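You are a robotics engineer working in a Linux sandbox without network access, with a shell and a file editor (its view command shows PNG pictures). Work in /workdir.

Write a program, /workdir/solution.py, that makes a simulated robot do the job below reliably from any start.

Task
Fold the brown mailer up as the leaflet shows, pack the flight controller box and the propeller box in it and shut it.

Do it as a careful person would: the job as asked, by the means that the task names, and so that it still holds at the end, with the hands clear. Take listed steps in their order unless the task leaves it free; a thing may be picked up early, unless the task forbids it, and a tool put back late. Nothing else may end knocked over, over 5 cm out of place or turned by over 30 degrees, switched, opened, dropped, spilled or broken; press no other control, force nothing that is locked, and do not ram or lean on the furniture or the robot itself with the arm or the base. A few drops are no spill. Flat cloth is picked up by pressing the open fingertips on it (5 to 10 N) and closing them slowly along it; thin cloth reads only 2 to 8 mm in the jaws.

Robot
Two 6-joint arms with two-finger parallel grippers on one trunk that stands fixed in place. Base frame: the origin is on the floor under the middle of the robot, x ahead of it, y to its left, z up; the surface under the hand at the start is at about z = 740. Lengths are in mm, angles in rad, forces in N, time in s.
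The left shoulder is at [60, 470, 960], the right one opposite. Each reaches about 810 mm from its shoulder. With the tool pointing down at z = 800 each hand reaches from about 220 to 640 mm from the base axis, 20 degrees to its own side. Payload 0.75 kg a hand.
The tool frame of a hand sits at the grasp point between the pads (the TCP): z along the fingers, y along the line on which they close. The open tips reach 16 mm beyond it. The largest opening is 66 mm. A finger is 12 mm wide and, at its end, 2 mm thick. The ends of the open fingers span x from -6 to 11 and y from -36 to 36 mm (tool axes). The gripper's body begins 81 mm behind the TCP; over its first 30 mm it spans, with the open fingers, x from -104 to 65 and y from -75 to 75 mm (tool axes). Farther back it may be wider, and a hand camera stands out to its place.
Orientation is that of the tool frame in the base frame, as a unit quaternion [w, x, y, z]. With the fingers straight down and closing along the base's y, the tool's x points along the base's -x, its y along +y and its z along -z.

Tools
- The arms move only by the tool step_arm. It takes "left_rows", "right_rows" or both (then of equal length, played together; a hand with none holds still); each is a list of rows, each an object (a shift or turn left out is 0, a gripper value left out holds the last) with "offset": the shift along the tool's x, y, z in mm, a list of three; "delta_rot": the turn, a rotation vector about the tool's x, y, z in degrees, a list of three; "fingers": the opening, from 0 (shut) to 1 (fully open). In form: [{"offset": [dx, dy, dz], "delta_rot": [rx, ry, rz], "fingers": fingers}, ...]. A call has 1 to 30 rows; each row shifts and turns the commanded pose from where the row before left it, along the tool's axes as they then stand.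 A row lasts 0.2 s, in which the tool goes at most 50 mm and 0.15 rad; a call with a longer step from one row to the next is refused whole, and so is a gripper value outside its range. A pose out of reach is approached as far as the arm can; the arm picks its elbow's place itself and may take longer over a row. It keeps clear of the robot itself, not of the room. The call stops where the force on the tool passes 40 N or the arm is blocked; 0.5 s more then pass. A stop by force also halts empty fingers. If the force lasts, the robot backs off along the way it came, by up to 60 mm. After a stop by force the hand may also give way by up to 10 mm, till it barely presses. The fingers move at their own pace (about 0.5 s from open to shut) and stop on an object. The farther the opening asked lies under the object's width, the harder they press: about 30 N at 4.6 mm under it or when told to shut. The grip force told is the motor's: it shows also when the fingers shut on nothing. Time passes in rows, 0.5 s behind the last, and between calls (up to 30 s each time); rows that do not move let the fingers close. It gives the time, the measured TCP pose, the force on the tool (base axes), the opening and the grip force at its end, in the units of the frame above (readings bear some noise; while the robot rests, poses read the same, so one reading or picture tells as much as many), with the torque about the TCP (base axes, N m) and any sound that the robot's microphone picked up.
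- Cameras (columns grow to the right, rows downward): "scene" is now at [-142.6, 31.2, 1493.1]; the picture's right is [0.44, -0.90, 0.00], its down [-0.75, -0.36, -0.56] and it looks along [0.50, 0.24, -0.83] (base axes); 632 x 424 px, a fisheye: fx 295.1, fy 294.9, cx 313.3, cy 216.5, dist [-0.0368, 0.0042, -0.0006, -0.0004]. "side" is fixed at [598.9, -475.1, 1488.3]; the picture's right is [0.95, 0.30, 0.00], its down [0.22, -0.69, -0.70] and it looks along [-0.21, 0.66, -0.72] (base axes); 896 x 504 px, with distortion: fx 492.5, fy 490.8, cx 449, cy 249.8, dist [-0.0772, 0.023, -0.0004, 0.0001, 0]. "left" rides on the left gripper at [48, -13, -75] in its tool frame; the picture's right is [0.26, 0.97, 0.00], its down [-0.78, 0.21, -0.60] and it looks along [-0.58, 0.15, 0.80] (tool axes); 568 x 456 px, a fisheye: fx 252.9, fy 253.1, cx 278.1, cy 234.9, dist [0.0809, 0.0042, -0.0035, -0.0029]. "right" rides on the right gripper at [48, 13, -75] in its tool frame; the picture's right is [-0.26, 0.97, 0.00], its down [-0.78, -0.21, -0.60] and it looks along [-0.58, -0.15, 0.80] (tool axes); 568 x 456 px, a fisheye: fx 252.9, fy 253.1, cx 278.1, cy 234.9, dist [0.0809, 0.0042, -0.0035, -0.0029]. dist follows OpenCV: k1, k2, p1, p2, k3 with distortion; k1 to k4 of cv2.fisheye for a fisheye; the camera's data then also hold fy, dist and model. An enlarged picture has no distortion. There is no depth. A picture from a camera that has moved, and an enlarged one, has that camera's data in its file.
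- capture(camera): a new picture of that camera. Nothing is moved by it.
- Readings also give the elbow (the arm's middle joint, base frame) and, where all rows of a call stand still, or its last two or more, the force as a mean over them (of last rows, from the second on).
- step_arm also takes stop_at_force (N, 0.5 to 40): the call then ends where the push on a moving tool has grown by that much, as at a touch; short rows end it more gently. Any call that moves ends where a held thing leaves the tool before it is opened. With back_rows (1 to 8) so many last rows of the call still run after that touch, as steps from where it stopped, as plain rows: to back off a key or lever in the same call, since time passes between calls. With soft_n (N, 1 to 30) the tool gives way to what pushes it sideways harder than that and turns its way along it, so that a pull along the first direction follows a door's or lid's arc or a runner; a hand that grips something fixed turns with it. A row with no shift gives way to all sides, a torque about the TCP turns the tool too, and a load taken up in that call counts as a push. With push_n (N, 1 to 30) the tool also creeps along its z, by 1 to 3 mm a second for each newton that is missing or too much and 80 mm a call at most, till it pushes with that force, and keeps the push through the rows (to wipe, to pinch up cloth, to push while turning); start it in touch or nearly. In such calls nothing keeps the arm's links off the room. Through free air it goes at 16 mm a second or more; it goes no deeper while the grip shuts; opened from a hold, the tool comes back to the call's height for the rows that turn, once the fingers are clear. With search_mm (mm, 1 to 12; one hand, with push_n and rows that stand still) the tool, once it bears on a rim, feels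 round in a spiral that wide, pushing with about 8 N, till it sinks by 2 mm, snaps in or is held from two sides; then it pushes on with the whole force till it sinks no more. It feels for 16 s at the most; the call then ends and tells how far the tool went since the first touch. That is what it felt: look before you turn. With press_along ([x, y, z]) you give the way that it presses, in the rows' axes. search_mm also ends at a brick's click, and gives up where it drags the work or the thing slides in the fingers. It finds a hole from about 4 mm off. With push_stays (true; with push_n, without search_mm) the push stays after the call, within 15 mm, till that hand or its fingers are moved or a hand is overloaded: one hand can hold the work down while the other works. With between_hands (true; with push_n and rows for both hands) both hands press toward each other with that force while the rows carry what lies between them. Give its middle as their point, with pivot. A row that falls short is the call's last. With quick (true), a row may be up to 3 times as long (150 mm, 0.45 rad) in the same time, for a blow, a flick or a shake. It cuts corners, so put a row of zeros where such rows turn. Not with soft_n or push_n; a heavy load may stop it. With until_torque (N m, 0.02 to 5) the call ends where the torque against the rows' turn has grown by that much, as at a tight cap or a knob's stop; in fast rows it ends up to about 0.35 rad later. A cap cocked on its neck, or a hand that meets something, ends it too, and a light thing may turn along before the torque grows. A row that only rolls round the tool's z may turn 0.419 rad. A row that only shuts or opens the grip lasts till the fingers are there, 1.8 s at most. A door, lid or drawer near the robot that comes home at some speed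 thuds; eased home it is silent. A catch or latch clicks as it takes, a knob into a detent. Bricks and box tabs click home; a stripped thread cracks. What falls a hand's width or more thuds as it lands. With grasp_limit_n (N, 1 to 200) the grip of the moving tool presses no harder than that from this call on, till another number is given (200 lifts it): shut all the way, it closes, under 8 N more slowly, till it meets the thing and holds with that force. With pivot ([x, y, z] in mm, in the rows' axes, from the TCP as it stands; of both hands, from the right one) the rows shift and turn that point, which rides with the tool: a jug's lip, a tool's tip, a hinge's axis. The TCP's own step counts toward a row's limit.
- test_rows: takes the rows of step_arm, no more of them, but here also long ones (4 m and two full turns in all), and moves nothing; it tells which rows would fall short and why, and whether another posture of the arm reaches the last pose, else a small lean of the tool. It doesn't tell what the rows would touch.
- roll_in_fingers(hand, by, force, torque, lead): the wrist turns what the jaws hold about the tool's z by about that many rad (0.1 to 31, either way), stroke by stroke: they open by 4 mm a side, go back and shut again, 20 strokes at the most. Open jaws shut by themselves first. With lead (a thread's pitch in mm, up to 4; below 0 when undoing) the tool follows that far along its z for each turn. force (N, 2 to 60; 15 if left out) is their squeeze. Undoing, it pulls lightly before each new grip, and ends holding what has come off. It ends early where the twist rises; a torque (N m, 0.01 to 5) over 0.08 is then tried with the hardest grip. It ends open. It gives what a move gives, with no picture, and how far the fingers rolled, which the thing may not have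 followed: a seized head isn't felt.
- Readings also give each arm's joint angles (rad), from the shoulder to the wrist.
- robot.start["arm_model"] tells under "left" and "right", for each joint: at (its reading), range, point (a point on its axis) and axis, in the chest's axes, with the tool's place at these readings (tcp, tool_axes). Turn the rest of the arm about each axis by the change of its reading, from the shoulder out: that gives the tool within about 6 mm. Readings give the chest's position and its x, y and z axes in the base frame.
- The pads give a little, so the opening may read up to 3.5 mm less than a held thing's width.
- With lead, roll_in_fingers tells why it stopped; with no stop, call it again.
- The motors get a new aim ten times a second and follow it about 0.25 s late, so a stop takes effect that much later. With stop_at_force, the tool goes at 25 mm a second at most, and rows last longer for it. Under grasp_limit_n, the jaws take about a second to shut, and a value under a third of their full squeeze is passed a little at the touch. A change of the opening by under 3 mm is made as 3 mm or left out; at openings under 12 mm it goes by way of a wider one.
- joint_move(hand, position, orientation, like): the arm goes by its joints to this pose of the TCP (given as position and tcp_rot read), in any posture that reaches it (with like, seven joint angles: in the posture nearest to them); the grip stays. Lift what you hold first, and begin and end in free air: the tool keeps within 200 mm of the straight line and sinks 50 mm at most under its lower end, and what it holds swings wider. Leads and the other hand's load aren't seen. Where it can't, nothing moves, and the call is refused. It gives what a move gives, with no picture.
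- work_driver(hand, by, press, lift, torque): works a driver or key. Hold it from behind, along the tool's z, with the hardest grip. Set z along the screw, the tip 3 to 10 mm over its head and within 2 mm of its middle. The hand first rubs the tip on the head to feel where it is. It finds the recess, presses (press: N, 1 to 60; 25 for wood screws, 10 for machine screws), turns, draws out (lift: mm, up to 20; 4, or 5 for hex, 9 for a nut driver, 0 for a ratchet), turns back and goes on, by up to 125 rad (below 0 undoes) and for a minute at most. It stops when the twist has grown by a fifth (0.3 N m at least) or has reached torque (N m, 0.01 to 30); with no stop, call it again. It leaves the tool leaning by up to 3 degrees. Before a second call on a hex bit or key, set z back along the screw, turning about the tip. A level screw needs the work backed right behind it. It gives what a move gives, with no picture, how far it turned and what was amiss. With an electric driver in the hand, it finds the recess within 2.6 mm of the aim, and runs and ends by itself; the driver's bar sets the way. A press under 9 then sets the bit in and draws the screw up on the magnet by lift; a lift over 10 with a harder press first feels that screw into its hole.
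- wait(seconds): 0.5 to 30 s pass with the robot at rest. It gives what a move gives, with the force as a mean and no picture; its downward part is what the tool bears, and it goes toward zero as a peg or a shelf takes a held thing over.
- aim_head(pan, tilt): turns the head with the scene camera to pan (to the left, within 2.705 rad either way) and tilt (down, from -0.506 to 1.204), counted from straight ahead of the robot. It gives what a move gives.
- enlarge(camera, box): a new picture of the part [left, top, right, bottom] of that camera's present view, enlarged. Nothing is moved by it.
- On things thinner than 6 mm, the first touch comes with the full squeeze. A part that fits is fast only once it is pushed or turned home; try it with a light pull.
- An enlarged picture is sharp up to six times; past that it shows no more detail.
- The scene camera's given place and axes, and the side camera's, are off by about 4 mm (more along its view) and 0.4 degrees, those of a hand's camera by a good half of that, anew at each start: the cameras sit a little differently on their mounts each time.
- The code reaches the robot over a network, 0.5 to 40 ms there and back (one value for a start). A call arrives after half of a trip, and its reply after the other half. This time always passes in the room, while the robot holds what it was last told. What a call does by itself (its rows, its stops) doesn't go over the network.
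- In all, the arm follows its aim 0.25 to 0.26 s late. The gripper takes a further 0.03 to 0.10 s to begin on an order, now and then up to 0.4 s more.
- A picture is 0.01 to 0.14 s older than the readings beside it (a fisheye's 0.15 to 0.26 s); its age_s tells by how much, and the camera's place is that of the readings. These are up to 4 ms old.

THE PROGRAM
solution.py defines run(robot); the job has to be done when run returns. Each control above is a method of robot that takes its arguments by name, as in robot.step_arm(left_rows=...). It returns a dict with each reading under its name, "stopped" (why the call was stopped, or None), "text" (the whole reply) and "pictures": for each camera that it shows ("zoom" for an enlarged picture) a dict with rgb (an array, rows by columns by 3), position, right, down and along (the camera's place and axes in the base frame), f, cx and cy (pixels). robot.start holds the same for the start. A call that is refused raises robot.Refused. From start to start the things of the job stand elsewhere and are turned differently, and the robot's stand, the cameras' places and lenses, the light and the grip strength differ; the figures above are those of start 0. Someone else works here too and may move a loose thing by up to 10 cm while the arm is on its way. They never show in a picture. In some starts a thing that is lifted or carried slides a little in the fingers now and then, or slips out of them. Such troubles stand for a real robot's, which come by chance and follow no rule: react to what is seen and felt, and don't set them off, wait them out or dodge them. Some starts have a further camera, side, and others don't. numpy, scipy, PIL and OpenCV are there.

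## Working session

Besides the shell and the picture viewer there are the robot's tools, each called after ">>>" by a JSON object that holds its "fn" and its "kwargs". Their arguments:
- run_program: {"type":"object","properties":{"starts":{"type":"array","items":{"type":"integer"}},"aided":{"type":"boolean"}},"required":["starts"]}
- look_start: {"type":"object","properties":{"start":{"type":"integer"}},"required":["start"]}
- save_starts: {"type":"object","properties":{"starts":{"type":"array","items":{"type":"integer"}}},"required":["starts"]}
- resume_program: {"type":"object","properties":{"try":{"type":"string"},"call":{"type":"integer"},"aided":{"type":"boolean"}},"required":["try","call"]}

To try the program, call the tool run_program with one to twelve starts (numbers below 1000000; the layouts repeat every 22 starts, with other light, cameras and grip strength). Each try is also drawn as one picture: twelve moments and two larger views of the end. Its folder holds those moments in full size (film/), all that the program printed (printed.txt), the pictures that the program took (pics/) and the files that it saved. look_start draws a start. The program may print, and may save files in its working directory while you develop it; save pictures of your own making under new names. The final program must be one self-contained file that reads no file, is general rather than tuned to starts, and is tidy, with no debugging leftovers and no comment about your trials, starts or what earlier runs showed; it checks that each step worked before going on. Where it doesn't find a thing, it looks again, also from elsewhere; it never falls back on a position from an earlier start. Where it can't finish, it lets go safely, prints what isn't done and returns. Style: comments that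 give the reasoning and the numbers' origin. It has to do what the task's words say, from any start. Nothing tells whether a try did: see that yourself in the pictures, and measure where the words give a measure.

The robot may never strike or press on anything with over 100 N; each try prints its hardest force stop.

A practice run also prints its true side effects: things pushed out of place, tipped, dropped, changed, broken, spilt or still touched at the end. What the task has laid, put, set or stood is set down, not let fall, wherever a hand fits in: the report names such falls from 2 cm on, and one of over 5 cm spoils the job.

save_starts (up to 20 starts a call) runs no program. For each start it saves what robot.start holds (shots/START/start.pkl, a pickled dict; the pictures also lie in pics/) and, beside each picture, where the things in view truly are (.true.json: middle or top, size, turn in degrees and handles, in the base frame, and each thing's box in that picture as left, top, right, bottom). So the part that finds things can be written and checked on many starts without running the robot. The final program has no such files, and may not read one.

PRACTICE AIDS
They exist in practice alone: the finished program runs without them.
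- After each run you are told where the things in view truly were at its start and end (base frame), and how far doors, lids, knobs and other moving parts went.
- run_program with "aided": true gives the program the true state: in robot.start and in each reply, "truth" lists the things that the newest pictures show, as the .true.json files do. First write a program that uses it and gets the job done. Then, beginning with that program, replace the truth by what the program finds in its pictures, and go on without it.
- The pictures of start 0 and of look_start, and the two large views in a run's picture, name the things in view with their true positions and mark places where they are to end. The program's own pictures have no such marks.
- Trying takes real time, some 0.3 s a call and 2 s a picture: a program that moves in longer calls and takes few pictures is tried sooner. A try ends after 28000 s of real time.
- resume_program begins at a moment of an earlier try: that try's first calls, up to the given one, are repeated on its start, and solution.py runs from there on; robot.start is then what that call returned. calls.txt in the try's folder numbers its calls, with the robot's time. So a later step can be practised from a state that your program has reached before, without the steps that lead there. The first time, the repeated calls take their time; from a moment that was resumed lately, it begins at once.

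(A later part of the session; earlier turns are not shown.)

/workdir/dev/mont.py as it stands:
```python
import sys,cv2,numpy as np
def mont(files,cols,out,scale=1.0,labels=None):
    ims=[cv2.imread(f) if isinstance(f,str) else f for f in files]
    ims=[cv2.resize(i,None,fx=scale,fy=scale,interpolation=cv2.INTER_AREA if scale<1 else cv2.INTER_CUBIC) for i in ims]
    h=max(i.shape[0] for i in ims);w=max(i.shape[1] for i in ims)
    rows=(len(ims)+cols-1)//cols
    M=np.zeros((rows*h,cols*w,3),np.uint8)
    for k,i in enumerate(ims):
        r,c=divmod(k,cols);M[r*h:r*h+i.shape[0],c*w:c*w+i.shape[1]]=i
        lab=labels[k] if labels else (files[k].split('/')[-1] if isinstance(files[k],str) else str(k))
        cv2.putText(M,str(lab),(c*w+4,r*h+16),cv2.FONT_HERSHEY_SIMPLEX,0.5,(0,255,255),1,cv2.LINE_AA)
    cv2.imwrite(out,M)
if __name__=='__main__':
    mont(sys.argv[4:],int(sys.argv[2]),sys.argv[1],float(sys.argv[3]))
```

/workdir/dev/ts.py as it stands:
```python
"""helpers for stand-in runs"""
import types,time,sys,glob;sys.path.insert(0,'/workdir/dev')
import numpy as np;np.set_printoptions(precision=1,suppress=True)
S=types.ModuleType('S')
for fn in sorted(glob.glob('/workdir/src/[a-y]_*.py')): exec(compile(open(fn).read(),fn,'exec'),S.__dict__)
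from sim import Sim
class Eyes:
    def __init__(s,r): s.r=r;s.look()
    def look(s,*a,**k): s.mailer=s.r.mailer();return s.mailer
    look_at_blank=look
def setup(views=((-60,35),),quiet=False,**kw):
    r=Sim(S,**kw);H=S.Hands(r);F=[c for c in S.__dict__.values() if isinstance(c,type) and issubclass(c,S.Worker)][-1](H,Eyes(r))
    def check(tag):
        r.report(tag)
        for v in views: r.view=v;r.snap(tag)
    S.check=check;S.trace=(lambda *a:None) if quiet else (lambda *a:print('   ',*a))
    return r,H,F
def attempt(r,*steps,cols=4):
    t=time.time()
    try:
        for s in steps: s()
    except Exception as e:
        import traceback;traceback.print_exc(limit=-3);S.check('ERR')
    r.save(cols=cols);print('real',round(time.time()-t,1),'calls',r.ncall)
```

```bash
cd /workdir; cat src/e_work.py src/f_fold.py; cat dev/h.py dev/b.sh dev/r.sh
```

```text
# ---------------------------------------------------------------------------------------------
# Working on the mailer. Places are given in its frame and written for the right hand; the left
# hand mirrors them. A stance is (azimuth, lean, spin) as in attitude().
# ---------------------------------------------------------------------------------------------
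# Both hands reach all of the blank here, and it stays on the table and clear of the battery packs.
HOME = Mailer(372, 90, -90)
AWAY = (400, -50, 240), (-30, 10, -90)      # where a hand waits, out of the head camera's view
BESIDE = (235, 0, 120)                      # here a hand can turn any way without touching the standing lid
# Poses from which the hand cameras see the blank with all joints of the wrist turned differently.
SURVEY = (((150, 0, 120), (-30, 5, 0)), ((110, -10, 65), (-20, 35, 85)), ((130, 60, 90), (10, 30, 40)),
          ((120, 20, 75), (-70, 25, -90)), ((110, 40, 70), (15, 48, -100)), ((110, 90, 80), (-35, 25, -150)))
# Places on the blank, well inside a panel, where a fingertip can press.
PRESS_SPOTS = np.array([(side * x, y, 0.0) for side in (-1, 1) for x, y in (
    (125, -25), (125, 0), (125, 25), (192, 0), (60, 0), (0, -85), (60, -88), (0, 88), (60, 88), (0, 170), (50, 170))])


class Worker:
    def __init__(self, hands, eyes):
        self.hands, self.eyes = hands, eyes
        self.left, self.right = self.arms = hands.left, hands.right

    @property
    def mailer(self):
        return self.eyes.mailer

    def at(self, arm, place, stance, gap=0.0, force=(0, 0, 0), finger=0, frame=None):
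        """A waypoint. With finger = +1 or -1, place is that of the fingertip on that side of the tool's
        y axis, not of the middle between the two."""
        mirror = vec(arm.side, 1, 1)
        axes = attitude(*stance) if isinstance(stance, tuple) else stance
        place = np.array(place, float) - finger * axes[:, 1] * gap / 2
        axes = mirror[:, None] * axes * vec(1, arm.side, 1)
        return (frame or self.mailer).pose(place * mirror, axes, gap, np.array(force, float) * mirror)

    def tip(self, arm, finger=0):
        """Where the hand, or one fingertip, truly is, in the terms of at()."""
        place, axes = self.hands.where(arm)
        mirror = vec(arm.side, 1, 1)
        return self.mailer.local(place + finger * arm.side * axes[:, 1] * self.hands.gap(arm) / 2) * mirror

    def go(self, arm, path, step=32.0, free=False):
        return self.hands.move({arm: path}, step, trim=[arm] if free else [])

    def stance_now(self, arm):
        """The tool axes that the hand was last told, in the terms of at()."""
        return vec(arm.side, 1, 1)[:, None] * (self.mailer.axes.T @ arm.true_pose(arm.q)[1]) * vec(1, arm.side, 1)

    def leave(self, arm, *places):
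        """Draw the hand back by way of these places to its own side, without turning it."""
        axes, gap = self.stance_now(arm), self.hands.gap(arm)
        self.go(arm, [self.at(arm, place, axes, gap) for place in (*places, BESIDE)], 24, free=True)

    def come(self, arm, stance, gap, *places):
        """Turn the hand while it is beside the mailer, then bring it in by way of these places."""
        self.go(arm, [self.at(arm, BESIDE, stance, gap)])
        self.go(arm, [self.at(arm, place, stance, gap) for place in places], 24, free=True)

    def go_away(self, *arms):
        self.hands.move({arm: [self.at(arm, *AWAY, OPEN, frame=HOME)] for arm in arms}, trim=arms)

    def survey(self):
        """Find the blank and calibrate both arms on it."""
        for _ in range(3):
            self.go_away(*self.arms)
            if not self.eyes.find_blank():
                continue
            views = [self.eyes.head_view(self.mailer.origin + self.mailer.axes @ vec(0, 70, 0), 250)]
            for place, stance in SURVEY:
                self.hands.move({arm: [self.at(arm, place, stance, OPEN, frame=HOME)] for arm in self.arms},
                                trim=self.arms)
                self.hands.wait(0.6)        # the arm settles, and a picture is up to 0.26 s old
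                views += [self.eyes.hand_view(arm) for arm in self.arms]
            if self.eyes.calibrate(views):
                return
        raise Trouble("the flat mailer was not found")

    def align(self):
        """Slide the blank to HOME, by 90 mm and 30 degrees at a time. Rubber grips card better than card
        grips the table, so the blank follows two fingertips that press on it far apart."""
        stances = {arm: attitude(-120 * arm.side, 28, 180) for arm in self.arms}
        for _ in range(9):
            self.go_away(*self.arms)
            self.eyes.look_at_blank()
            start = self.mailer
            shift, swing = HOME.origin - start.origin, wrap(HOME.heading - start.heading)
            trace("align", shift, swing)
            if np.linalg.norm(shift) < 8 and abs(swing) < 2.5:
                return
            shift, swing = shift * min(1, 90 / np.linalg.norm(shift)), np.clip(swing, -30, 30)

            def carried(spot, share):
                return start.origin + share * shift + spot @ about(Z, start.heading + share * swing).T

            halfway = carried(PRESS_SPOTS, 0.5)
            spots = {arm: PRESS_SPOTS[np.argmin(np.linalg.norm(halfway - wish, axis=1))]
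                     for arm, wish in ((self.left, vec(385, 245, TABLE)), (self.right, vec(385, -35, TABLE)))}

            def poses(share, height, lead=dict.fromkeys(self.arms, 0), rows=1):
                return {arm: [Pose(carried(spots[arm], share) + height * Z + lead[arm], stances[arm], 0)] * rows
                        for arm in self.arms}

            self.hands.move(poses(0, 60))
            self.hands.move(poses(0, 10), 16, trim=self.arms)
            self.hands.move(poses(0, 10, rows=7), push_n=6)
            self.hands.move(poses(0.5, 10), 4, push_n=6)
            self.hands.move(poses(1, 10), 4, push_n=6)
            # The soft arms trail by up to 25 mm. They make that up, and are eased before they lift.
            lag = {arm: (carried(spots[arm], 1) - self.hands.where(arm)[0]) * vec(1, 1, 0) for arm in self.arms}
            trace("lag", list(lag.values()))
            self.hands.move(poses(1, 10, lag, rows=2), 4, push_n=6)
            self.hands.move(poses(1, 10), 8, push_n=6)
            self.hands.move(poses(1, 80), 12, trim=self.arms)
        raise Trouble("the flat mailer does not slide into reach")

    def hold(self, arm, x, y, stance, newtons=20, brace=(0, 0, 0)):
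        """Press the card down with shut fingers, which hover 10 mm over the spot."""
        self.go(arm, [self.at(arm, (x, y, CARD + 1), stance, force=(0, 0, -8))], 5)
        touch = self.tip(arm)
        trace("hold", touch)
        if abs(touch[2] - CARD - 1) > 5:
            raise Trouble("the holding hand did not come down on the card")
        self.go(arm, [self.at(arm, touch, stance, force=vec(0, 0, -newtons) + brace)])


CREASE_MOMENT = 0.95                        # N mm per mm of length that a crease takes while it is folded


class Folder(Worker):
    """The folding steps. A crease springs back by four tenths of the angle that it was bent to, so
    walls and ears are folded nearly flat for a few seconds and then stand square by themselves."""

    def pry(self, arm, crease, outward, reach, stance, degrees):
        """Raise a panel that lies flat. No finger gets under it, so one fingertip stands on the table,
        pushes against the panel's edge and takes it along by friction on an arc about the crease."""
        finger = np.sign(attitude(*stance)[:, 1] @ outward)

        def pose(radius, angle, force, lift=0.0):
            along = outward * cos(angle) + Z * sin(angle)
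            return self.at(arm, crease + radius * along + lift * Z, stance, 30, force, finger)

        self.go(arm, [pose(reach + 6, 0, 0 * Z, 11)], 16, free=True)
        self.go(arm, [pose(reach + 6, 0, -4 * Z)], 4)
        floor = self.tip(arm, finger)[2]
        crease = vec(crease[0], crease[1], floor)
        self.go(arm, [pose(reach + 6, 0, -2 * Z - 2 * outward), pose(reach, 0, -2 * Z - 8 * outward)], 3)
        trace("edge", floor, self.tip(arm, finger))
        radius = (self.tip(arm, finger) - crease) @ outward
        arc = [pose(radius, a, -6 * (outward * cos(a) + Z * sin(a)) * min(1, (degrees + 8 - a) / 20) + Z)
               for a in np.r_[0, 3, np.arange(8, degrees + 1, 6.0)]]
        self.go(arm, arc, 7)

    def raise_wall(self, wall):
        """The left hand folds the front or the back wall over while the right one holds the blank."""
        arm, holder, end = self.left, self.right, 1 if wall == "back" else -1
        upright, low, inside, beside = (0, 20, -90), (0, 60, -90), (-45, 33, 25), (-6, 41, 35)
        # The lid goes on from the back wall, so there the hand turns along and keeps it between its fingers.
        stances = ({0: low, 25: (3, 71, -68), 60: (9, 77, -28), 100: (33, 63, 28), 130: (55, 49, 50), 165: (60, 47, 51)}
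                   if wall == "back" else
                   {0: low, 30: (-5, 60, -95), 60: (-10, 55, -100), 90: (-12, 46, -110), 125: (-8, 30, -120), 160: (-8, 24, -125)})

        def behind(angle, x, load):
            """The lower finger behind the wall, 52 mm from the crease."""
            along, inward = vec(0, end * cos(angle), sin(angle)), vec(0, -end * sin(angle), cos(angle))
            # Past the upright the push slants downward, so that it also presses the base on the table.
            push = inward - np.interp(angle, (70, 110, 160), (0, 0.5, 0.3)) * along
            place = vec(x, end * WALL_Y, 0) + 52 * along + np.interp(angle, (0, 45), (2, -2)) * inward
            return self.at(arm, place, blend(angle, stances), OPEN, load * CREASE_MOMENT * 180 / 52 * push, finger=-1)

        def swing(start, stop, x, loads):
            count = int(abs(stop - start) / 9) + 2
            self.go(arm, [behind(angle, x, load) for angle, load
                          in zip(np.linspace(start, stop, count), np.linspace(*loads, count))], 9)

        self.come(holder, inside, 0, (70, -15, 40), (45, -8 + 8 * end, 13))
        self.hold(holder, 45, -8 + 8 * end, inside)
        self.come(arm, upright, 30, (150, end * 85, 50))
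        self.pry(arm, vec(EAR_X, end * 85, 0), X, EAR_END - EAR_X, upright, 50)
        self.go(arm, [self.at(arm, (150, end * 90, 45), upright, 30, finger=-1),
                      self.at(arm, (160, end * 100, 14), low, OPEN, finger=-1)], 20, free=True)
        check("ear")
        # The lower finger slips under the ear like a spatula. It would wedge under the wall, so it
        # first lifts the wall by the ear's root, and goes further in once the wall stays ajar.
        self.go(arm, [self.at(arm, (x, end * y, z), low, OPEN, finger=-1)
                      for x, y, z in ((150, 100, 5), (125, 104, 5), (100, 107, 6), (79, 108, 7))], 8)
        trace("under", self.tip(arm, -1))
        check("under")
        swing(10, 75, 79, (1, 1))
        check("75")
        swing(65, 15, 82, (0.5, 0))
        self.go(arm, [behind(12, 66, 0)], 8, free=True)
        # The wall would come down on the holding hand, which therefore moves to the side.
        self.go(holder, [self.at(holder, (45, -8, 20), inside), self.at(holder, (142, -12 * end, 13), beside)], 24, free=True)
        self.hold(holder, 142, -12 * end, beside, 24)
        check("moved")
        swing(20, 75, 66, (0, 1))
        swing(80, 120, 66, (1, 1));check('120')
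        swing(125, 158, 66, (1, 1))
        self.hands.wait(8)
        check("158")
        swing(150, 75, 66, (0.7, 0))
        self.go(arm, [behind(70, 190, 0)])
        self.leave(arm)
        self.leave(holder, (145, -12 * end, 15))
        check("out")

    def fold_back_wall(self):
        self.raise_wall("back")

    def fold_front_wall(self):
        self.raise_wall("front")

    def behind_ear(self, end, angle, radius, height):
        along, inward = vec(cos(angle), -end * sin(angle), 0), vec(-sin(angle), -end * cos(angle), 0)
        return vec(EAR_X, end * (WALL_Y + CARD / 2), height) + radius * along - 4 * inward, inward

    def fold_front_ear(self, arm):
        """One finger of the open gripper takes the ear round, and the other one stays outside the
        wall, so that in the end the two are pinched together."""
        stance = (15, 15, 0)

        def pose(angle, lift=0):
            place, inward = self.behind_ear(-1, angle, 38, 28 + lift)
            return self.at(arm, place, stance, np.interp(angle, (110, 160), (OPEN, 24)), finger=-1)

        self.come(arm, stance, OPEN, (150, -108, 90))
        self.go(arm, [pose(-25)], 24, free=True)
        self.go(arm, [pose(angle) for angle in range(-10, 161, 10)], 8)
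        pinch = vec(EAR_X - 38, -WALL_Y + 2, 28)
        self.go(arm, [self.at(arm, pinch, stance, 8)] * 4, 8)
        check("pinched")
        self.go(arm, [self.at(arm, pinch + 6 * Y, stance, 30)] * 2)
        self.leave(arm, pinch + vec(0, 6, 60), (150, -50, 100))
        check("ear")

    def fold_back_ear(self, arm):
        """The lid leaves no room to pinch this ear. It is pushed low down, where the wall gives least."""
        stances = {10: (5, 52, 52), 45: (3, 48, 60), 80: (-2, 36, 72), 110: (-12, 20, 82), 140: (-60, 19, 90),
                   170: (-90, 27, 90)}

        def pose(angle, radius=42, height=16, load=1):
            place, inward = self.behind_ear(1, angle, radius, height)
            return self.at(arm, place, blend(angle, stances), 0, load * 1.3 * inward)

        self.come(arm, stances[10], 0, (170, 80, 30), (135, 76, 16))
        self.go(arm, [pose(angle) for angle in range(0, 181, 10)], 8)
        self.hands.wait(2)
        check("pushed")
        self.go(arm, [pose(angle, load=0) for angle in (170, 155, 140)] + [pose(135, 62, 25, 0)], 12)
        self.leave(arm, (48, -10, 85), (150, -30, 100))
        check("ear")

    def fold_ears(self):
        for arm in self.arms:
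            holder, beside = self.hands.other(arm), (10, 35, 35)
            self.come(holder, beside, 0, (180, 0, 35), (140, 0, 13))
            self.hold(holder, 140, 0, beside, 20)
            self.fold_back_ear(arm)
            self.fold_front_ear(arm)
            self.leave(holder, (143, 0, 15), (180, 0, 35))

# ---- dev harness ----
import threading, os, pickle, time, traceback, builtins
np.set_printoptions(precision=1, suppress=True, linewidth=200)
def trace(*a):
    with open('log.txt','a') as f: builtins.print(*[round(float(x),2) if isinstance(x,(float,np.floating)) else x for x in a],file=f)
SHORT={'front wall':'front','back wall':'back','outer wall':'outer','wall top':'top','inner wall':'inner','lid wing':'wing','tuck flap':'flap','lid flap':'flap'}
def ab(n): return ''.join(w[0] for w in n.split()).upper() if ' ' in n else n
class Proxy:
    def __init__(s,r,n): s.r=r;s.n=n;s.start=r.start;s.Refused=r.Refused;s.things=[];s.t=0
    def __getattr__(s,name):
        f=getattr(s.r,name)
        def call(**k):
            s.n+=1;r=f(**k);t=r.get('truth');s.t=r.get('time_s',s.t)
            if t and r.get('pictures'): s.things=t['things'] if isinstance(t,dict) else t
            if r.get('stopped'): trace('  STOP call',s.n,r['stopped'])
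            if 'click' in r.get('text','') or 'thud' in r.get('text',''): trace('  SOUND call',s.n,[l for l in r['text'].split('\n') if 'click' in l or 'thud' in l])
            return r
        return call
    def truth(s):
        ang={};M=None;other={}
        for x in s.things:
            n=x['name']
            if n=='brown mailer': M=x
            elif 'now' in x and n.startswith('brown'):
                n=n[13:]
                for a,b in SHORT.items(): n=n.replace(a,b)
                ang[n]=x['now']
            elif n.endswith(' box'): other[n]=x
        return M,ang,other
class Dev:
    def __init__(s,robot,watch,state=None):
        global check,D
        t=threading.Timer(watch,lambda:os._exit(3));t.daemon=True;t.start();D=s;s.k=0;s.t0=time.time()
        st=pickle.load(open(state,'rb')) if state else None
        s.r=Proxy(robot,st['n'] if st else 0);check=s.check;s.side='side' in robot.start.get('pictures',{}) or bool(st and st['side'])
        s.H=Hands.__new__(Hands)
        if st:
            s.H.robot,s.H.reading=s.r,st['reading']
            for h in('left','right'):
                a=Arm.__new__(Arm);a.__dict__.update(st[h]);setattr(s.H,h,a)
            s.E=Eyes.__new__(Eyes);s.E.__dict__.update(st['eyes']);s.E.hands,s.E.robot=s.H,s.r;s.E.mailer=Mailer(*st['mailer']);s.E.wide=View(st['wide'])
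        else:
            s.H=Hands(s.r);s.E=Eyes(s.H)
        s.F=WORKER(s.H,s.E)
    def stage(s,name):
        m=s.E.mailer
        pickle.dump(dict(n=s.r.n,reading=s.H.reading,left=s.H.left.__dict__,right=s.H.right.__dict__,side=s.side,wide=s.E.wide.picture,mailer=(*m.origin[:2],m.heading,m.angles),
            eyes={k:v for k,v in s.E.__dict__.items() if k not in('hands','robot','mailer','wide')}),open(f'st_{name}.pkl','wb'))
        trace(f'== stage {name} call {s.r.n} t{s.r.t:.0f} real {time.time()-s.t0:.0f}')
    def check(s,tag,half=190,z=40,side=False):
        v=s.E.head_view(s.E.mailer.origin+s.E.mailer.axes@vec(0,20,z),half);M,ang,other=s.r.truth();ims=[v.picture['rgb']]
        if side and s.side:
            if not hasattr(s,'sv'): s.sv=s.r.capture(camera='side')['pictures']['side']
            w=View(s.sv);w.locate(np.zeros(30));p=s.E.mailer.origin+z*Z;c=w.project(p);k=half*s.sv['f']/np.linalg.norm(p-w.place)
            ims.append(s.r.enlarge(camera='side',box=[int(x) for x in np.r_[np.clip(c-k,0,[896,504]),np.clip(c+k,0,[896,504])]])['pictures']['zoom']['rgb'])
            M2,a2,o2=s.r.truth();M=M or M2;ang=a2|ang;other=o2|other
        for im in ims:
            im=cv2.resize(np.ascontiguousarray(im[...,::-1]),(420,420),interpolation=cv2.INTER_AREA);cv2.putText(im,tag,(4,16),0,.55,(0,255,255),1,cv2.LINE_AA);cv2.imwrite(f'chk{s.k:03d}.png',im);s.k+=1
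        pickle.dump(dict(pic=v.picture,setup=s.E.setup,M=M,ang=ang,other=other,tag=tag,reading={k:x for k,x in s.H.reading.items() if k!='truth'}),open(f'obs{s.r.n:04d}.pkl','wb'))
        s.ang=ang;s.M=M
        trace(f'[{tag}]',M and f"M{M['centre']} y{M['yaw']} t{M['tilt']}",' '.join(f'{ab(n)}={a:.0f}' for n,a in ang.items() if abs(a)>1.5),s.tips())
    def tips(s):
        out=''
        for a in s.F.arms:
            p=s.F.tip(a);want=s.E.mailer.local(a.true_pose(a.q)[0])*vec(a.side,1,1)
            if p[0]<300: out+=f" | {a.name[0]} {p.round(0)} e{(p-want).round(0)} F{(s.E.mailer.axes.T@np.array(s.H.reading[a.name+'_contact_force'])*vec(a.side,1,1)).round(0)} g{s.H.gap(a):.0f}"
        return out.replace('.','').replace('  ',' ')
    def do(s,*steps):
        try:
            for f in steps:
                (getattr(s.F,f) if isinstance(f,str) else f)();s.stage(f if isinstance(f,str) else f.__name__)
        except Exception:
            trace(traceback.format_exc(limit=-4));s.check('ERR')
#!/bin/bash
# dev build: b.sh 'body of run'
cd /workdir; (cat src/[a-y]_*.py dev/h.py; echo; cat ${2:-/dev/null}; echo "WORKER = [c for c in list(globals().values()) if isinstance(c, type) and issubclass(c, Worker)][-1]"; echo "def run(robot):"; echo "    $1") > solution.py; python3 -m py_compile solution.py && date
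#!/bin/bash
# r.sh run cols scale [first count] : montage of check pictures + log
cd /workdir/runs/$1*; f=$(ls chk*.png 2>/dev/null| tail -n +${4:-1} | head -${5:-99}); [ -n "$f" ] && python3 - $2 $3 $f <<'P'
import sys;sys.path.insert(0,'/workdir/dev')
from mont import mont
mont(sys.argv[3:],int(sys.argv[1]),'/workdir/view/a.png',float(sys.argv[2]),labels=[' ']*99)
P
[ -z "$4" ] && cat log.txt; date
```

```bash
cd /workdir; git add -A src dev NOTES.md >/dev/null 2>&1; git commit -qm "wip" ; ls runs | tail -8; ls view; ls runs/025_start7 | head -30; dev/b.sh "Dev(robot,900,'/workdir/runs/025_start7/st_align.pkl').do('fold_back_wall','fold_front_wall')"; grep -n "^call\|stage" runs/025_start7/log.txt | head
```

```text
022_start7
023_start0
023_start20
023_start7
024_start7
025_start20
025_start7
026_start7
a.png
b.png
s.png
calls.txt
chk000.png
chk001.png
chk002.png
chk003.png
chk004.png
chk005.png
chk006.png
chk007.png
chk008.png
film
film.png
log.txt
obs0045.pkl
obs0054.pkl
obs0056.pkl
obs0058.pkl
obs0060.pkl
obs0062.pkl
obs0064.pkl
obs0066.pkl
obs0068.pkl
pics
printed.txt
solution.py
st_<lambda>.pkl
st_align.pkl
st_back1.pkl
st_ear.pkl
st_survey.pkl
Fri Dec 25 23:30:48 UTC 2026
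2:== stage survey call 32 t50 real 51
6:== stage align call 44 t76 real 86
8:== stage <lambda> call 45 t76 real 87
15:== stage ear call 56 t92 real 107
27:== stage back1 call 68 t106 real 134bash: git: command not found
```

View /workdir/start0/pics/000_scene.png

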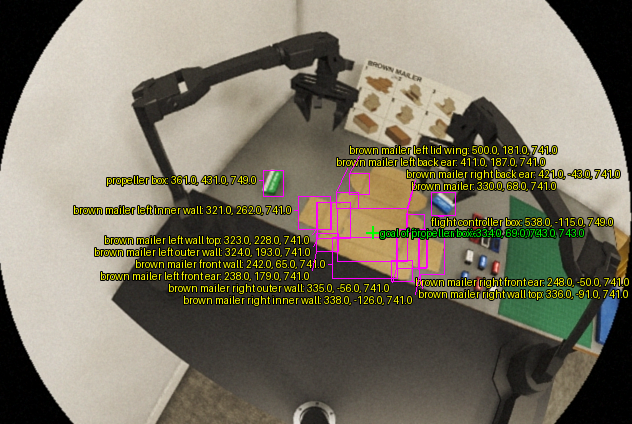

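>>> {"fn": "resume_program", "kwargs": {"try": "025_start7", "call": 44, "aided": true}}

```text
start 7: the program ran to its end; ended at 201 s after 66 calls; force stops 1, the hardest at 40 N; side effects: none; picture: runs/027_start7/film.png
truly, at the start (base frame, mm): brown mailer middle [339.0, 153.0, 741.0], turned -92.0 degrees; flight controller box middle [507.0, -133.0, 749.0], turned 0.0 degrees; brown mailer inside top [343.0, 153.0, 743.0], turned -92.0 degrees; propeller box middle [360.0, 479.0, 749.0], turned 1.0 degrees; brown mailer right wall top middle [333.0, -7.0, 741.0], turned to 0.0 degrees (shut 90.0, open 0.0); brown mailer right inner wall middle [331.0, -41.0, 741.0], turned to 0.0 degrees (shut 90.0, open 0.0); brown mailer right outer wall middle [334.0, 28.0, 741.0], turned to -0.0 degrees (shut 90.0, open 0.0); brown mailer left inner wall middle [347.0, 347.0, 741.0], turned to 0.0 degrees (shut 90.0, open 0.0); brown mailer right back ear middle [421.0, 35.0, 741.0], turned to 0.0 degrees (shut 90.0, open 0.0); brown mailer left wall top middle [346.0, 313.0, 741.0], turned to 0.0 degrees (shut 90.0, open 0.0); brown mailer right front ear middle [248.0, 42.0, 741.0], turned to -0.0 degrees (shut 90.0, open 0.0); brown mailer left outer wall middle [344.0, 278.0, 741.0], turned to -0.0 degrees (shut 90.0, open 0.0); brown mailer left back ear middle [431.0, 264.0, 741.0], turned to 0.0 degrees (shut 90.0, open 0.0); brown mailer right lid wing middle [510.0, 41.0, 741.0], turned to 0.0 degrees (shut 90.0, open 0.0); brown mailer left front ear middle [257.0, 272.0, 741.0], turned to -0.0 degrees (shut 90.0, open 0.0); brown mailer back wall middle [427.0, 150.0, 741.0], turned to -0.0 degrees (shut 90.0, open 0.0)
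truly, at the end (base frame, mm): brown mailer middle [367.0, 64.0, 742.0], turned -78.0 degrees; flight controller box middle [507.0, -133.0, 749.0], turned 0.0 degrees; brown mailer inside top [371.0, 65.0, 743.0], turned -78.0 degrees; propeller box middle [360.0, 479.0, 749.0], turned 1.0 degrees; brown mailer right inner wall middle [407.0, -126.0, 742.0], turned to -0.0 degrees (shut 90.0, open 0.0); brown mailer right wall top middle [400.0, -92.0, 742.0], turned to 0.5 degrees (shut 90.0, open 0.0); small white pack middle [378.0, -243.0, 749.0], turned -86.0 degrees; brown mailer left inner wall middle [327.0, 254.0, 742.0], turned to 0.1 degrees (shut 90.0, open 0.0); brown mailer right outer wall middle [393.0, -58.0, 741.0], turned to -0.0 degrees (shut 90.0, open 0.0); brown mailer right front ear middle [306.0, -66.0, 742.0], turned to 1.0 degrees (shut 90.0, open 0.0); small blue pack middle [298.0, -243.0, 749.0], turned -88.0 degrees; brown mailer left wall top middle [334.0, 221.0, 742.0], turned to -0.2 degrees (shut 90.0, open 0.0); small blue pack middle [378.0, -295.0, 749.0], turned -92.0 degrees; brown mailer left back ear middle [421.0, 189.0, 766.0], turned to 33.0 degrees (shut 90.0, open 0.0); brown mailer right back ear middle [473.0, -31.0, 754.0], turned to 0.8 degrees (shut 90.0, open 0.0); brown mailer left outer wall middle [341.0, 187.0, 742.0], turned to 0.2 degrees (shut 90.0, open 0.0)
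truly, parts that move: brown mailer right wall top turns from 90 (shut) to 0 (open) degrees: 0 at the start, 0 to 4.6 on the way, 0.5 at the end; brown mailer right inner wall turns from 90 (shut) to 0 (open) degrees: 0 at the start, 0 to 0 on the way, -0 at the end; brown mailer right outer wall turns from 90 (shut) to 0 (open) degrees: -0 at the start, -0.1 to 3 on the way, -0 at the end; brown mailer left inner wall turns from 90 (shut) to 0 (open) degrees: 0 at the start, 0 to 0.2 on the way, 0.1 at the end; brown mailer right back ear turns from 90 (shut) to 0 (open) degrees: 0 at the start, -0.9 to 0.8 on the way, 0.8 at the end; brown mailer left wall top turns from 90 (shut) to 0 (open) degrees: 0 at the start, -0.2 to 0.4 on the way, -0.2 at the end; brown mailer right front ear turns from 90 (shut) to 0 (open) degrees: -0 at the start, -0 to 2.1 on the way, 1 at the end; brown mailer left outer wall turns from 90 (shut) to 0 (open) degrees: -0 at the start, -0 to 0.3 on the way, 0.2 at the end
```

```bash
cd /workdir; dev/r.sh 027 4 0.9
```

```text
hold [46.9 -2.4  2.7]
edge 0.59 [140.3  85.7   1.2]
[ear] M[377.0, 91.0, 741.0] y-90.0 t0 LBE=16  | l [141 100 41] e[0 0 0] F[0 1 1] g66 | r [48 -2 3] e[1 0 0] F[-3 2 21] g0
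under [ 91.9 113.1   4.3]
[under] M[378.0, 91.0, 741.0] y-90.0 t0 LBE=31 back=2  | l [ 75 113 33] e[13 5 -3] F[ 5 -3 0] g66 | r [48 -2 3] e[1 0 0] F[-1 1 22] g0
[75] M[377.0, 91.0, 741.0] y-90.0 t0 LBE=25 back=68  | l [94 51 61] e[10 8 -2] F[ 4 4 -3] g66 | r [48 -3 3] e[ 1 -0 0] F[-0 1 23] g0
hold [141.9 -13.    6.4]
[moved] M[375.0, 88.0, 741.0] y-90.0 t0 LBE=18 back=26  | l [ 54 103 41] e[-1 1 -0] F[ 2 -2 1] g66 | r [143 -14  6] e[ 1 -1 0] F[-7 4 21] g0
[120] M[350.0, 88.0, 749.0] y-82.0 t4 LBE=18 RT=3 RO=2 LW=2 RFE=2 back=61 lid=2  | l [101 21 48] e[12 12 -1] F[ 7 3 -1] g66 | r [142 -18  7] e[ 0 -5 0] F[-1 1 26] g0
[158] M[348.0, 87.0, 741.0] y-81.0 t0 LBE=25 RT=2 LW=24 back=56  | l [121 15 25] e[28 25 1] F[15 6 9] g66 | r [144 -18  6] e[ 2 -5 -0] F[ 0 -1 26] g0
[out] M[357.0, 85.0, 742.0] y-84.0 t0 LBE=34  | l [232 -2 121] e[-0 -2 0] F[-0 4 -2] g66 | r [237 -1 122] e[0 0 0] F[-2 3 -1] g0
== stage fold_back_wall call 77 t140 real 91
hold [ 46.6 -16.8   2.7]
edge 2.87 [130.7 -89.8   6.4]
[ear] M[358.0, 85.0, 741.0] y-84.0 t0 back=26 LBE=34  | l [ 141 -100  42] e[0 0 0] F[-0 1 2] g66 | r [ 47 -17  3] e[ 0 -0 0] F[-4 4 21] g0
  STOP call 90 stopped in row 13 (right hand): the force on the tool passed its limit at 40 N (the readings are from after the stop); the commanded pose is now the measured one
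under [  99.5 -105.7    4.8]
[under] M[369.0, 66.0, 742.0] y-78.0 t0 back=24 LBE=33  | l [ 82 -104  33] e[0 0 0] F[-2 0 -0] g66 | r [61 -1 6] e[14 15 3] F[ 0 -0 -0] g0
[75] M[369.0, 66.0, 742.0] y-78.0 t0 back=24 LBE=33  | l [ 64 -56 80] e[5 9 5] F[ 1 0 -4] g66 | r [61 -2 5] e[14 15 2] F[-0 0 1] g0
hold [143.5  13.4   6.6]
[moved] M[369.0, 66.0, 741.0] y-78.0 t0 back=23 LBE=33  | l [ 50 -105  43] e[-1 1 -0] F[ 2 -1 2] g66 | r [144 13  7] e[ 0 -0 0] F[-6 6 19] g0
[120] M[369.0, 66.0, 741.0] y-78.0 t0 LBE=33 back=23  | l [ 48 -13 62] e[ 6 4 -1] F[ 3 -2 1] g66 | r [144 13  7] e[ 0 -0 -0] F[-6 5 21] g0
[158] M[369.0, 66.0, 741.0] y-78.0 t0 LBE=33 back=23 LW=10  | l [44 9 31] e[ 3 -1 -3] F[ 2 -2 2] g66 | r [144 13  7] e[ 0 -1 -0] F[-6 5 21] g0
[out] M[367.0, 64.0, 742.0] y-78.0 t0 LBE=33  | l [235 -1 119] e[0 0 0] F[-1 -1 -3] g66 | r [233 -1 121] e[0 0 0] F[-3 3 -2] g0
== stage fold_front_wall call 110 t201 real 164
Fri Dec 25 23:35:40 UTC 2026
```

View /workdir/view/a.png

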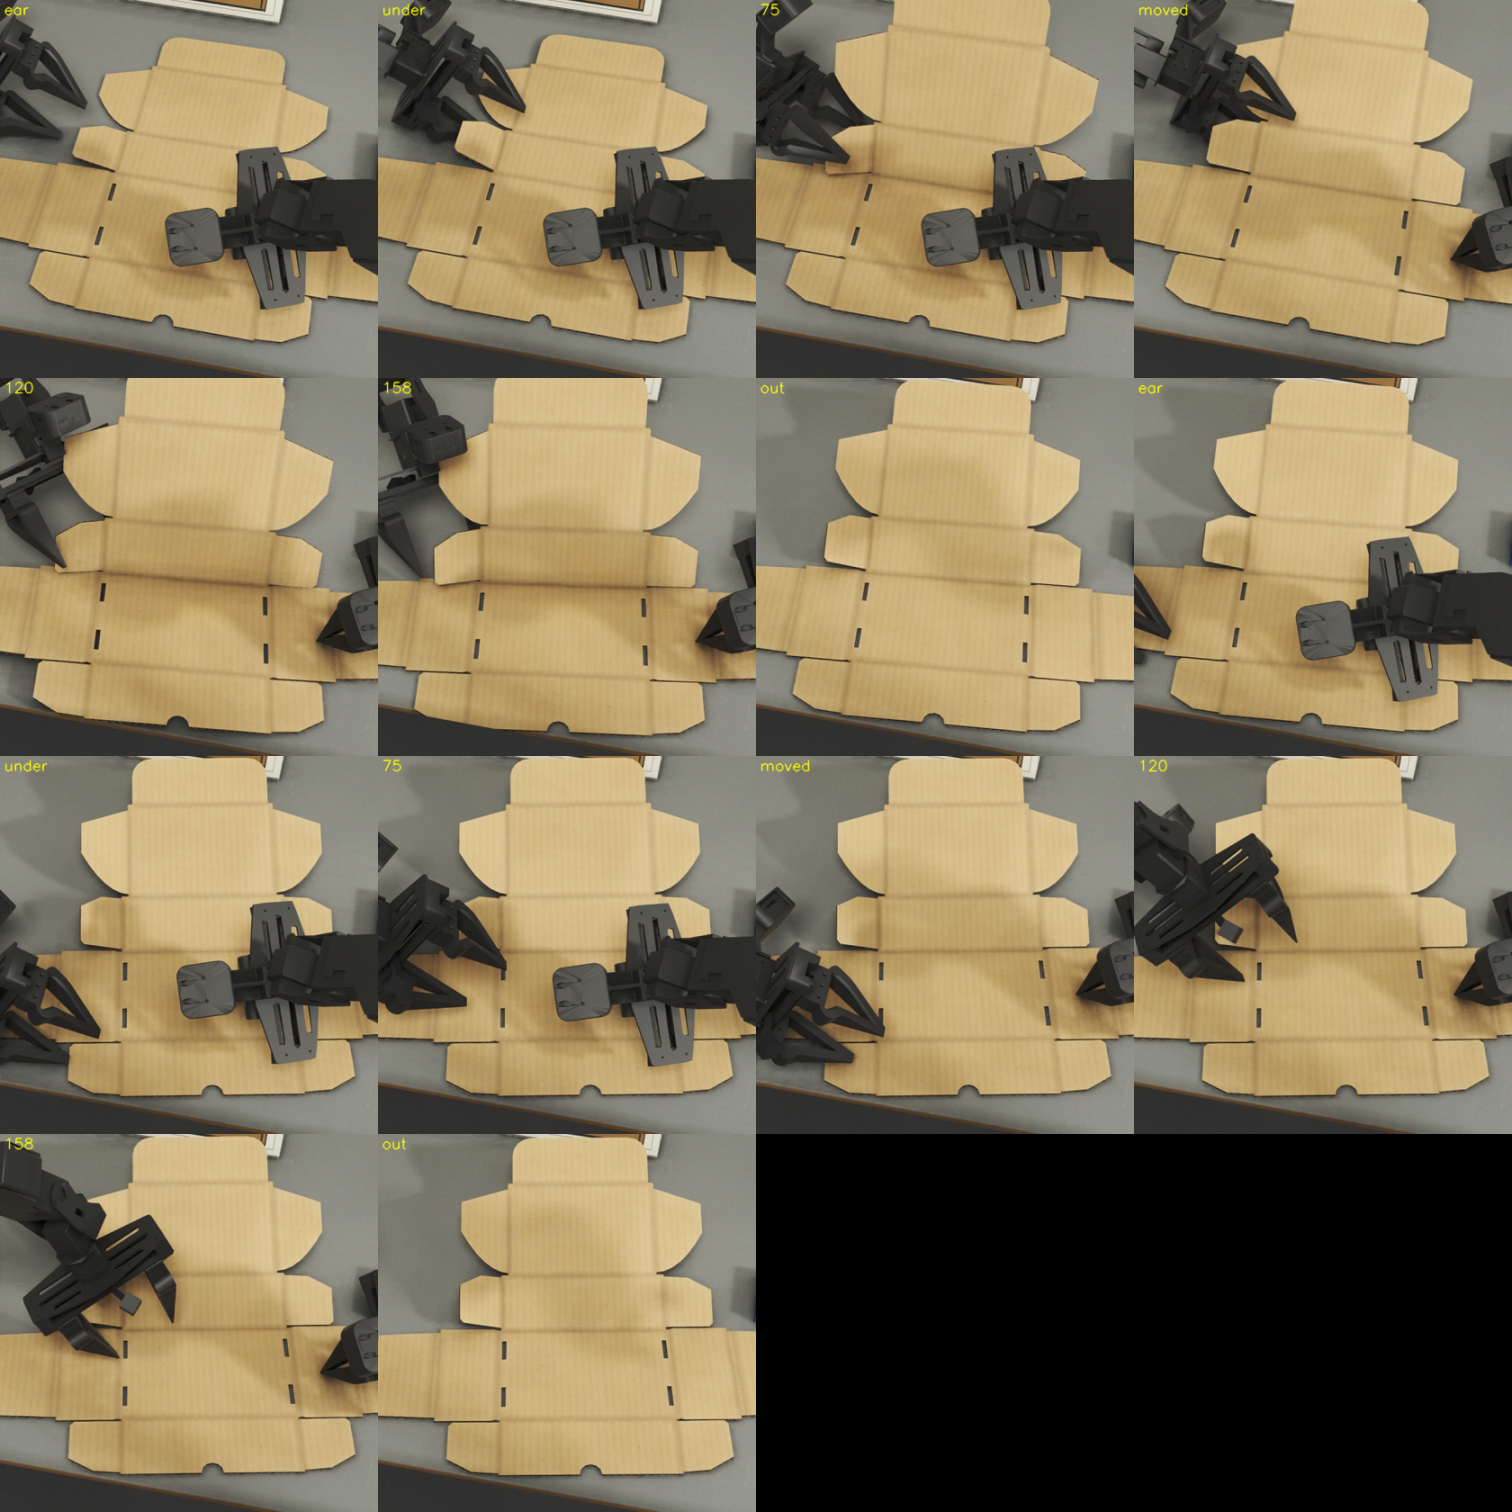

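```bash
cd /workdir; cat runs/025_start7/log.txt | cut -c1-220; echo; cat runs/026_start7/log.txt | cut -c1-220; cat dev/plan.py dev/p2.py
```

```text
calibrate 0.81 [337.8 159.7 740. ] -92.29 [ -9.4  -3.3   7.5  -3.9   5.4 -24.2] [-16.6  -4.9   2.9  79.2 -11.6 -95.2]
== stage survey call 32 t50 real 51
align [ 34.7 -69.5   0. ] 2.31
lag [array([-8.4,  1.3, -0. ]), array([ -3.5, -41.7,  -0. ])]
align [-1.2 -7.5  0. ] -0.85
== stage align call 44 t76 real 86
[aligned] M[375.0, 91.0, 742.0] y-89.0 t0  
== stage <lambda> call 45 t76 real 87
hold [ 41.3 -24.8   1.4]
floor [151.   84.1   0.5]
edge [139.5  84.3   3.1]
pried [126.5  83.8  30.8]
[pried] M[376.0, 91.0, 741.0] y-90.0 t0 LBE=7  | l [112 84 36] e[-2 -1 -0] F[ 1 -1 -3] g30 | r [ 42 -24  1] e[ 1 1 -0] F[-2 2 21] g0
[ear] M[376.0, 91.0, 741.0] y-90.0 t0 LBE=7  | l [141 99 43] e[0 0 0] F[0 1 2] g66 | r [ 42 -24  1] e[ 1 1 -0] F[-1 2 23] g0
== stage ear call 56 t92 real 107
[under] M[378.0, 89.0, 741.0] y-91.0 t0 LBE=26 back=3  | l [ 68 107 30] e[13 7 -3] F[ 8 -4 2] g66 | r [ 43 -24  1] e[ 2 1 -0] F[-1 2 24] g0
[ 85.3 106.6   2.1]
[30] M[378.0, 89.0, 744.0] y-91.0 t2 LBE=20 front=2 back=16  | l [74 90 47] e[10 10 -5] F[ 3 5 -4] g66 | r [ 43 -24  2] e[2 1 1] F[ 2 -1 26] g0
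[ 83.2 103.6  18.5]
[60] M[377.0, 90.0, 743.0] y-91.0 t2 LBE=13 front=2 back=43  | l [83 66 54] e[11 13 -3] F[ 3 5 -1] g66 | r [ 43 -24  2] e[2 0 1] F[ 0 0 22] g0
[84.6 92.4 34.3]
[90] M[375.0, 91.0, 742.0] y-90.0 t0 LBE=12 back=69  | l [98 44 47] e[14 15 -4] F[ 5 4 -5] g66 | r [ 42 -26  1] e[ 1 -1 -0] F[-0 1 24] g0
[87.9 74.2 40.3]
[120] M[375.0, 91.0, 742.0] y-90.0 t0 LBE=11 back=102  | l [104 27 43] e[ 9 15 2] F[ 3 4 -2] g66 | r [ 42 -26  1] e[ 1 -1 -0] F[-1 1 24] g0
[81.8 52.1 41.3]
[rest] M[374.0, 91.0, 741.0] y-89.0 t0 LBE=11 back=45  | l [65 73 56] e[-1 2 1] F[ 1 -1 -3] g66 | r [ 42 -26  1] e[ 1 -1 -0] F[-1 1 23] g0
== stage back1 call 68 t106 real 134

[90] M[374.0, 91.0, 741.0] y-89.0 t0 LBE=11 back=92  | l [76 27 56] e[-1 -2 -3] F[-1 2 -4] g66 | r [ 42 -26  1] e[ 1 -1 -0] F[ 0 -1 23] g0
[63.9 57.  49.2]
[120] M[373.0, 91.0, 743.0] y-89.0 t1 LBE=10 LO=-3 LT=2 back=115  | l [87 13 50] e[-1 4 2] F[-1 5 1] g66 | r [ 42 -26  2] e[ 1 -2 1] F[ 1 -0 26] g0
[64.5 36.5 48.4]
[130] M[372.0, 92.0, 741.0] y-88.0 t0 LBE=2 back=122 lid=-3  | l [91 9 47] e[-0 5 4] F[1 3 3] g66 | r [ 42 -27  1] e[ 1 -2 -0] F[-2 0 23] g0
[65.1 29.5 45. ]
[140] M[372.0, 92.0, 741.0] y-88.0 t0 back=126 lid=-10  | l [91 6 45] e[-0 8 7] F[-0 9 12] g66 | r [ 42 -27  1] e[ 1 -2 -0] F[-1 2 22] g0
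[65.  26.4 42.9]
[150] M[372.0, 92.0, 741.0] y-88.0 t0 back=130 lid=-18  | l [91 4 43] e[-1 11 12] F[ 1 7 20] g66 | r [ 42 -27  1] e[ 1 -2 -0] F[-1 1 22] g0
[64.8 24.2 40.9]
[dwell] M[372.0, 91.0, 741.0] y-88.0 t0 back=135 lid=-26  | l [91 1 41] e[-0 8 10] F[ 3 5 16] g66 | r [ 42 -27  1] e[ 1 -2 -0] F[ 0 1 23] g0
[rest] M[372.0, 91.0, 741.0] y-88.0 t0 LBE=5 back=76 lid=-10  | l [67 44 62] e[-1 -2 -2] F[-0 -0 3] g66 | r [ 42 -27  1] e[ 1 -2 -0] F[-0 1 24] g0
== stage back2 call 87 t130 real 38
"""static clearance of a gripper pose, and search for stances"""
from ts import *
from ts import S
from scipy.spatial import ConvexHull
import cv2
A=np.array;X,Y,Z=np.eye(3)
def grid(o,step=6):
    lo,hi=o.min(0),o.max(0);g=np.stack(np.meshgrid(np.arange(lo[0],hi[0],step*2),np.arange(lo[1],hi[1],step*2)),-1).reshape(-1,2)
    g=[p for p in g if cv2.pointPolygonTest(o.astype(np.float32),tuple(map(float,p)),False)>0]
    for a,b in zip(o,np.roll(o,-1,0)): g+=list(np.linspace(a,b,int(np.linalg.norm(b-a)/step)+2))
    return np.c_[A(g),np.full(len(g),1.4)]
PTS={n:grid(p.outline) for n,p in S.PANELS.items()}
def cloud(M):
    fr=M.panel_frames();return np.vstack([PTS[n]@fr[n][0].T+fr[n][1] for n in PTS])
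def boxes(sg): return A([[[-24,-76,-115],[14,76,-90]],[[-42,-30,-150],[20,30,-115]],[[-118,-21,-156],[-63,21,-112]],[[-70,-12,-150],[-40,12,-130]],[[36,13*sg-14,-112],[65,13*sg+14,-85]],[[-30,-30,-246],[30,30,-150]]],float)
FV=A([(x,y,z) for z,xs,ys in((-14,(-10,8),(1.5,7)),(-58,(-28,21),(6,27)),(-69,(-32,24),(7.5,28)),(-92,(-24,14),(7.5,28))) for x in xs for y in ys],float)
FE=np.unique(ConvexHull(FV).equations.round(4),axis=0)
def corners(sg): return A([[b[i,0],b[j,1],b[k,2]] for b in boxes(sg) for i in(0,1) for j in(0,1) for k in(0,1)])
COR={s:corners(s) for s in(-1,1)};BOX={s:boxes(s) for s in(-1,1)}
def hand_points(arm,pose):
    P=[np.stack(np.meshgrid(*[np.linspace(b[0,i],b[1,i],int((b[1,i]-b[0,i])/18)+2) for i in range(3)]),-1).reshape(-1,3) for b in BOX[arm.side]]
    for t in(-1,1): P.append((FV+[0,pose.gap/2,0])*[1,t,1]);P.append(A([[0,t*pose.gap/2,0]]))
    return np.vstack(P)@pose.axes.T+pose.place
def clear(arm,pose,pts):
    """joint margin, body clearance, finger shaft clearance"""
    q=arm.solve(pose.place,pose.axes)
    if q is None: return -1,-50,-50,None
    jm=min((q-S.JOINT_RANGE[:,0]).min(),((S.JOINT_RANGE[:,1]-q)*A([1,3,1,1,1,1])).min())
    L=(pts-pose.place)@pose.axes;L=L[(np.abs(L[:,1])<105)&(L[:,2]<5)&(L[:,0]<95)];B=BOX[arm.side]
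    body=30;fing=30
    if len(L):
        d=np.maximum(B[None,:,0]-L[:,None],L[:,None]-B[None,:,1]);body=(np.linalg.norm(np.maximum(d,0),axis=2)+np.minimum(d.max(2),0)).min()
        K=L.copy();K[:,1]=np.abs(K[:,1])-pose.gap/2;fing=(K@FE[:,:3].T+FE[:,3]).max(1).min()
    C=COR[arm.side]@pose.axes.T+pose.place
    body=min(body,(C[:,2]-743-16*((C[:,1]<-160)|(C[:,1]>400))).min(),np.maximum(C[:,0]-150,C[:,2]-833).min())
    return jm,body,fing,q
def search(F,arm,items,gap=0,finger=0,other=None,fixed=False,n=1500,seed=0,fw=4,show=4,x0=None):
    """items: (place, angles); the stance runs linearly from first to last"""
    M=F.mailer;clouds=[]
    for p,ang in items:
        c=cloud(S.Mailer(M.origin[0],M.origin[1],M.heading,ang))
        clouds.append(c if other is None else np.vstack([c,hand_points(F.hands.other(arm),other)]))
    T=np.linspace(0,1,len(items))
    def ev(x,v=False,cut=-1e9):
        sc=[]
        for t,(p,_),c in zip(T,items,clouds):
            st=tuple(x[:3]+(0 if fixed else t)*x[3:]);jm,b,f,q=clear(arm,F.at(arm,p,st,gap,finger=finger),c);sc.append(min(jm*100,b,f*fw+4,25))
            if v: print('     ',np.round(st),'jm %.2f body %.0f finger %.1f'%(jm,b,f),None if q is None else np.array2string(q,precision=2))
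            if sc[-1]<cut: return sc[-1]
        return min(sc)+.05*np.mean(sc)-.004*np.abs(x[3:]).sum()*(not fixed)
    rng=np.random.default_rng(seed);pop=[]
    for i in range(n):
        x=np.r_[rng.uniform([-180,0,-180],[180,85,180]),rng.normal(size=3)*[30,15,30]] if x0 is None else A(x0)+rng.normal(size=6)*12
        pop.append((ev(x,cut=-25),x))
    pop.sort(key=lambda a:-a[0]);out=[]
    for s,x in pop[:show*2]:
        s=ev(x)
        for i in range(260):
            y=x+rng.normal(size=6)*(14 if i<100 else 4)*(rng.random(6)<.5);e=ev(y,cut=s-2)
            if e>s: s,x=e,y
        out.append((s,x))
    out.sort(key=lambda a:-a[0])
    for s,x in out[:show]: print('  score %.1f'%s,np.round(x[:3]),'' if fixed else np.round(x[:3]+x[3:]))
    ev(out[0][1],True);return out[0][1]
def view(F,arm,items,stances,gap=0,finger=0,other=None):
    M=F.mailer
    for t,(p,ang) in zip(np.linspace(0,1,len(items)),items):
        c=cloud(S.Mailer(M.origin[0],M.origin[1],M.heading,ang))
        if other is not None: c=np.vstack([c,hand_points(F.hands.other(arm),other)])
        st=tuple(A(stances[0])*(1-t)+A(stances[-1])*t);jm,b,f,q=clear(arm,F.at(arm,p,st,gap,finger=finger),c)
        print('     ',np.round(p),np.round(st),'jm %.2f body %.0f finger %.1f'%(jm,b,f),None if q is None else np.array2string(q,precision=2))
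def optimise(F,arms,items,keys,gap=0,finger=0,iters=1200,fw=4,seed=0,other=None,cap=20,verbose=True):
    """items: (key value, place, angles[, gap]); keys: {key value: stance}"""
    M=F.mailer;cl={}
    for arm in arms:
        cl[arm]=[cloud(S.Mailer(M.origin[0],M.origin[1],M.heading,it[2])) for it in items]
        if other is not None: cl[arm]=[np.vstack([c,hand_points(F.hands.other(arm),F.at(F.hands.other(arm),*other))]) for c in cl[arm]]
    K=list(keys)
    def ev(x,v=False,cut=-1e9):
        tab=dict(zip(K,map(tuple,x)));tot=0;rows=[]
        for arm in arms:
            q0=None
            for i,(it,c) in enumerate(zip(items,cl[arm])):
                st=S.blend(it[0],tab);jm,b,f,q=clear(arm,F.at(arm,it[1],st,it[3] if len(it)>3 else gap,finger=finger),c)
                s=min(jm*70,b,f*fw+8,cap);tot-=np.exp(min(-s/5,20))+.0001*(q0 is not None and q is not None and 60*np.sum((q-q0)**2)+1e5*(np.abs(q-q0).max()>2));q0=q
                if v:
                    if arm is arms[0]: rows.append(f'   {it[0]:.0f} {np.round(it[1])} {np.round(st)}')
                    rows[i]+=f' | {arm.name[0]} jm{jm:.2f} b{b:.0f} f{f:.0f}'+('' if q is None else f' q3 {q[3]:.1f} q5 {q[5]:.1f}')
                if tot<cut: return tot
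        if v: print('\n'.join(rows).replace('. ',' ').replace('.]',']'))
        return tot
    rng=np.random.default_rng(seed);x=A(list(keys.values()),float);s=ev(x)
    for i in range(iters):
        y=x.copy();k=rng.integers(len(K));d=rng.normal(size=3)*[12,5,12]*rng.choice([.3,1])
        y[k:k+rng.integers(1,3)]+=d;e=ev(y,cut=s)
        if e>s: s,x=e,y
    print('cost %.2f'%-s,{k:tuple(int(round(u)) for u in v) for k,v in zip(K,x)})
    if verbose: ev(x,True)
from plan import *
r,H,F=setup(pose=(372,90,-90))
L,R=H.left,H.right
def ear(end,a,rad=42,z=16,off=4,back=88):
    d=A([S.cos(a),-end*S.sin(a),0]);n=A([-S.sin(a),-end*S.cos(a),0])
    return (a,A([90,end*57.9,z])+rad*d-off*n,{'back':back,'front':90,**{f'{s} back ear':a for s in('left','right')}})
it=[(10,A([235,0,120]),ear(1,10)[2]),(10,A([135,76,16]),ear(1,10,back=92)[2])]+[ear(1,a,back=92 if a<60 else 86) for a in (10,30,50,70,90,110,130,150,170)]+[(170,A([48,-10,85]),ear(1,100)[2]),(170,A([235,0,120]),ear(1,100)[2])]
optimise(F,[L,R],it,{10:(5,50,80),60:(3,46,80),110:(-12,22,85),140:(-60,19,90),170:(-90,27,90)})
optimise(F,[L,R],it,{10:(5,50,0),60:(3,40,10),110:(-12,22,30),140:(-60,22,50),170:(-90,30,70)},verbose=False)
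```

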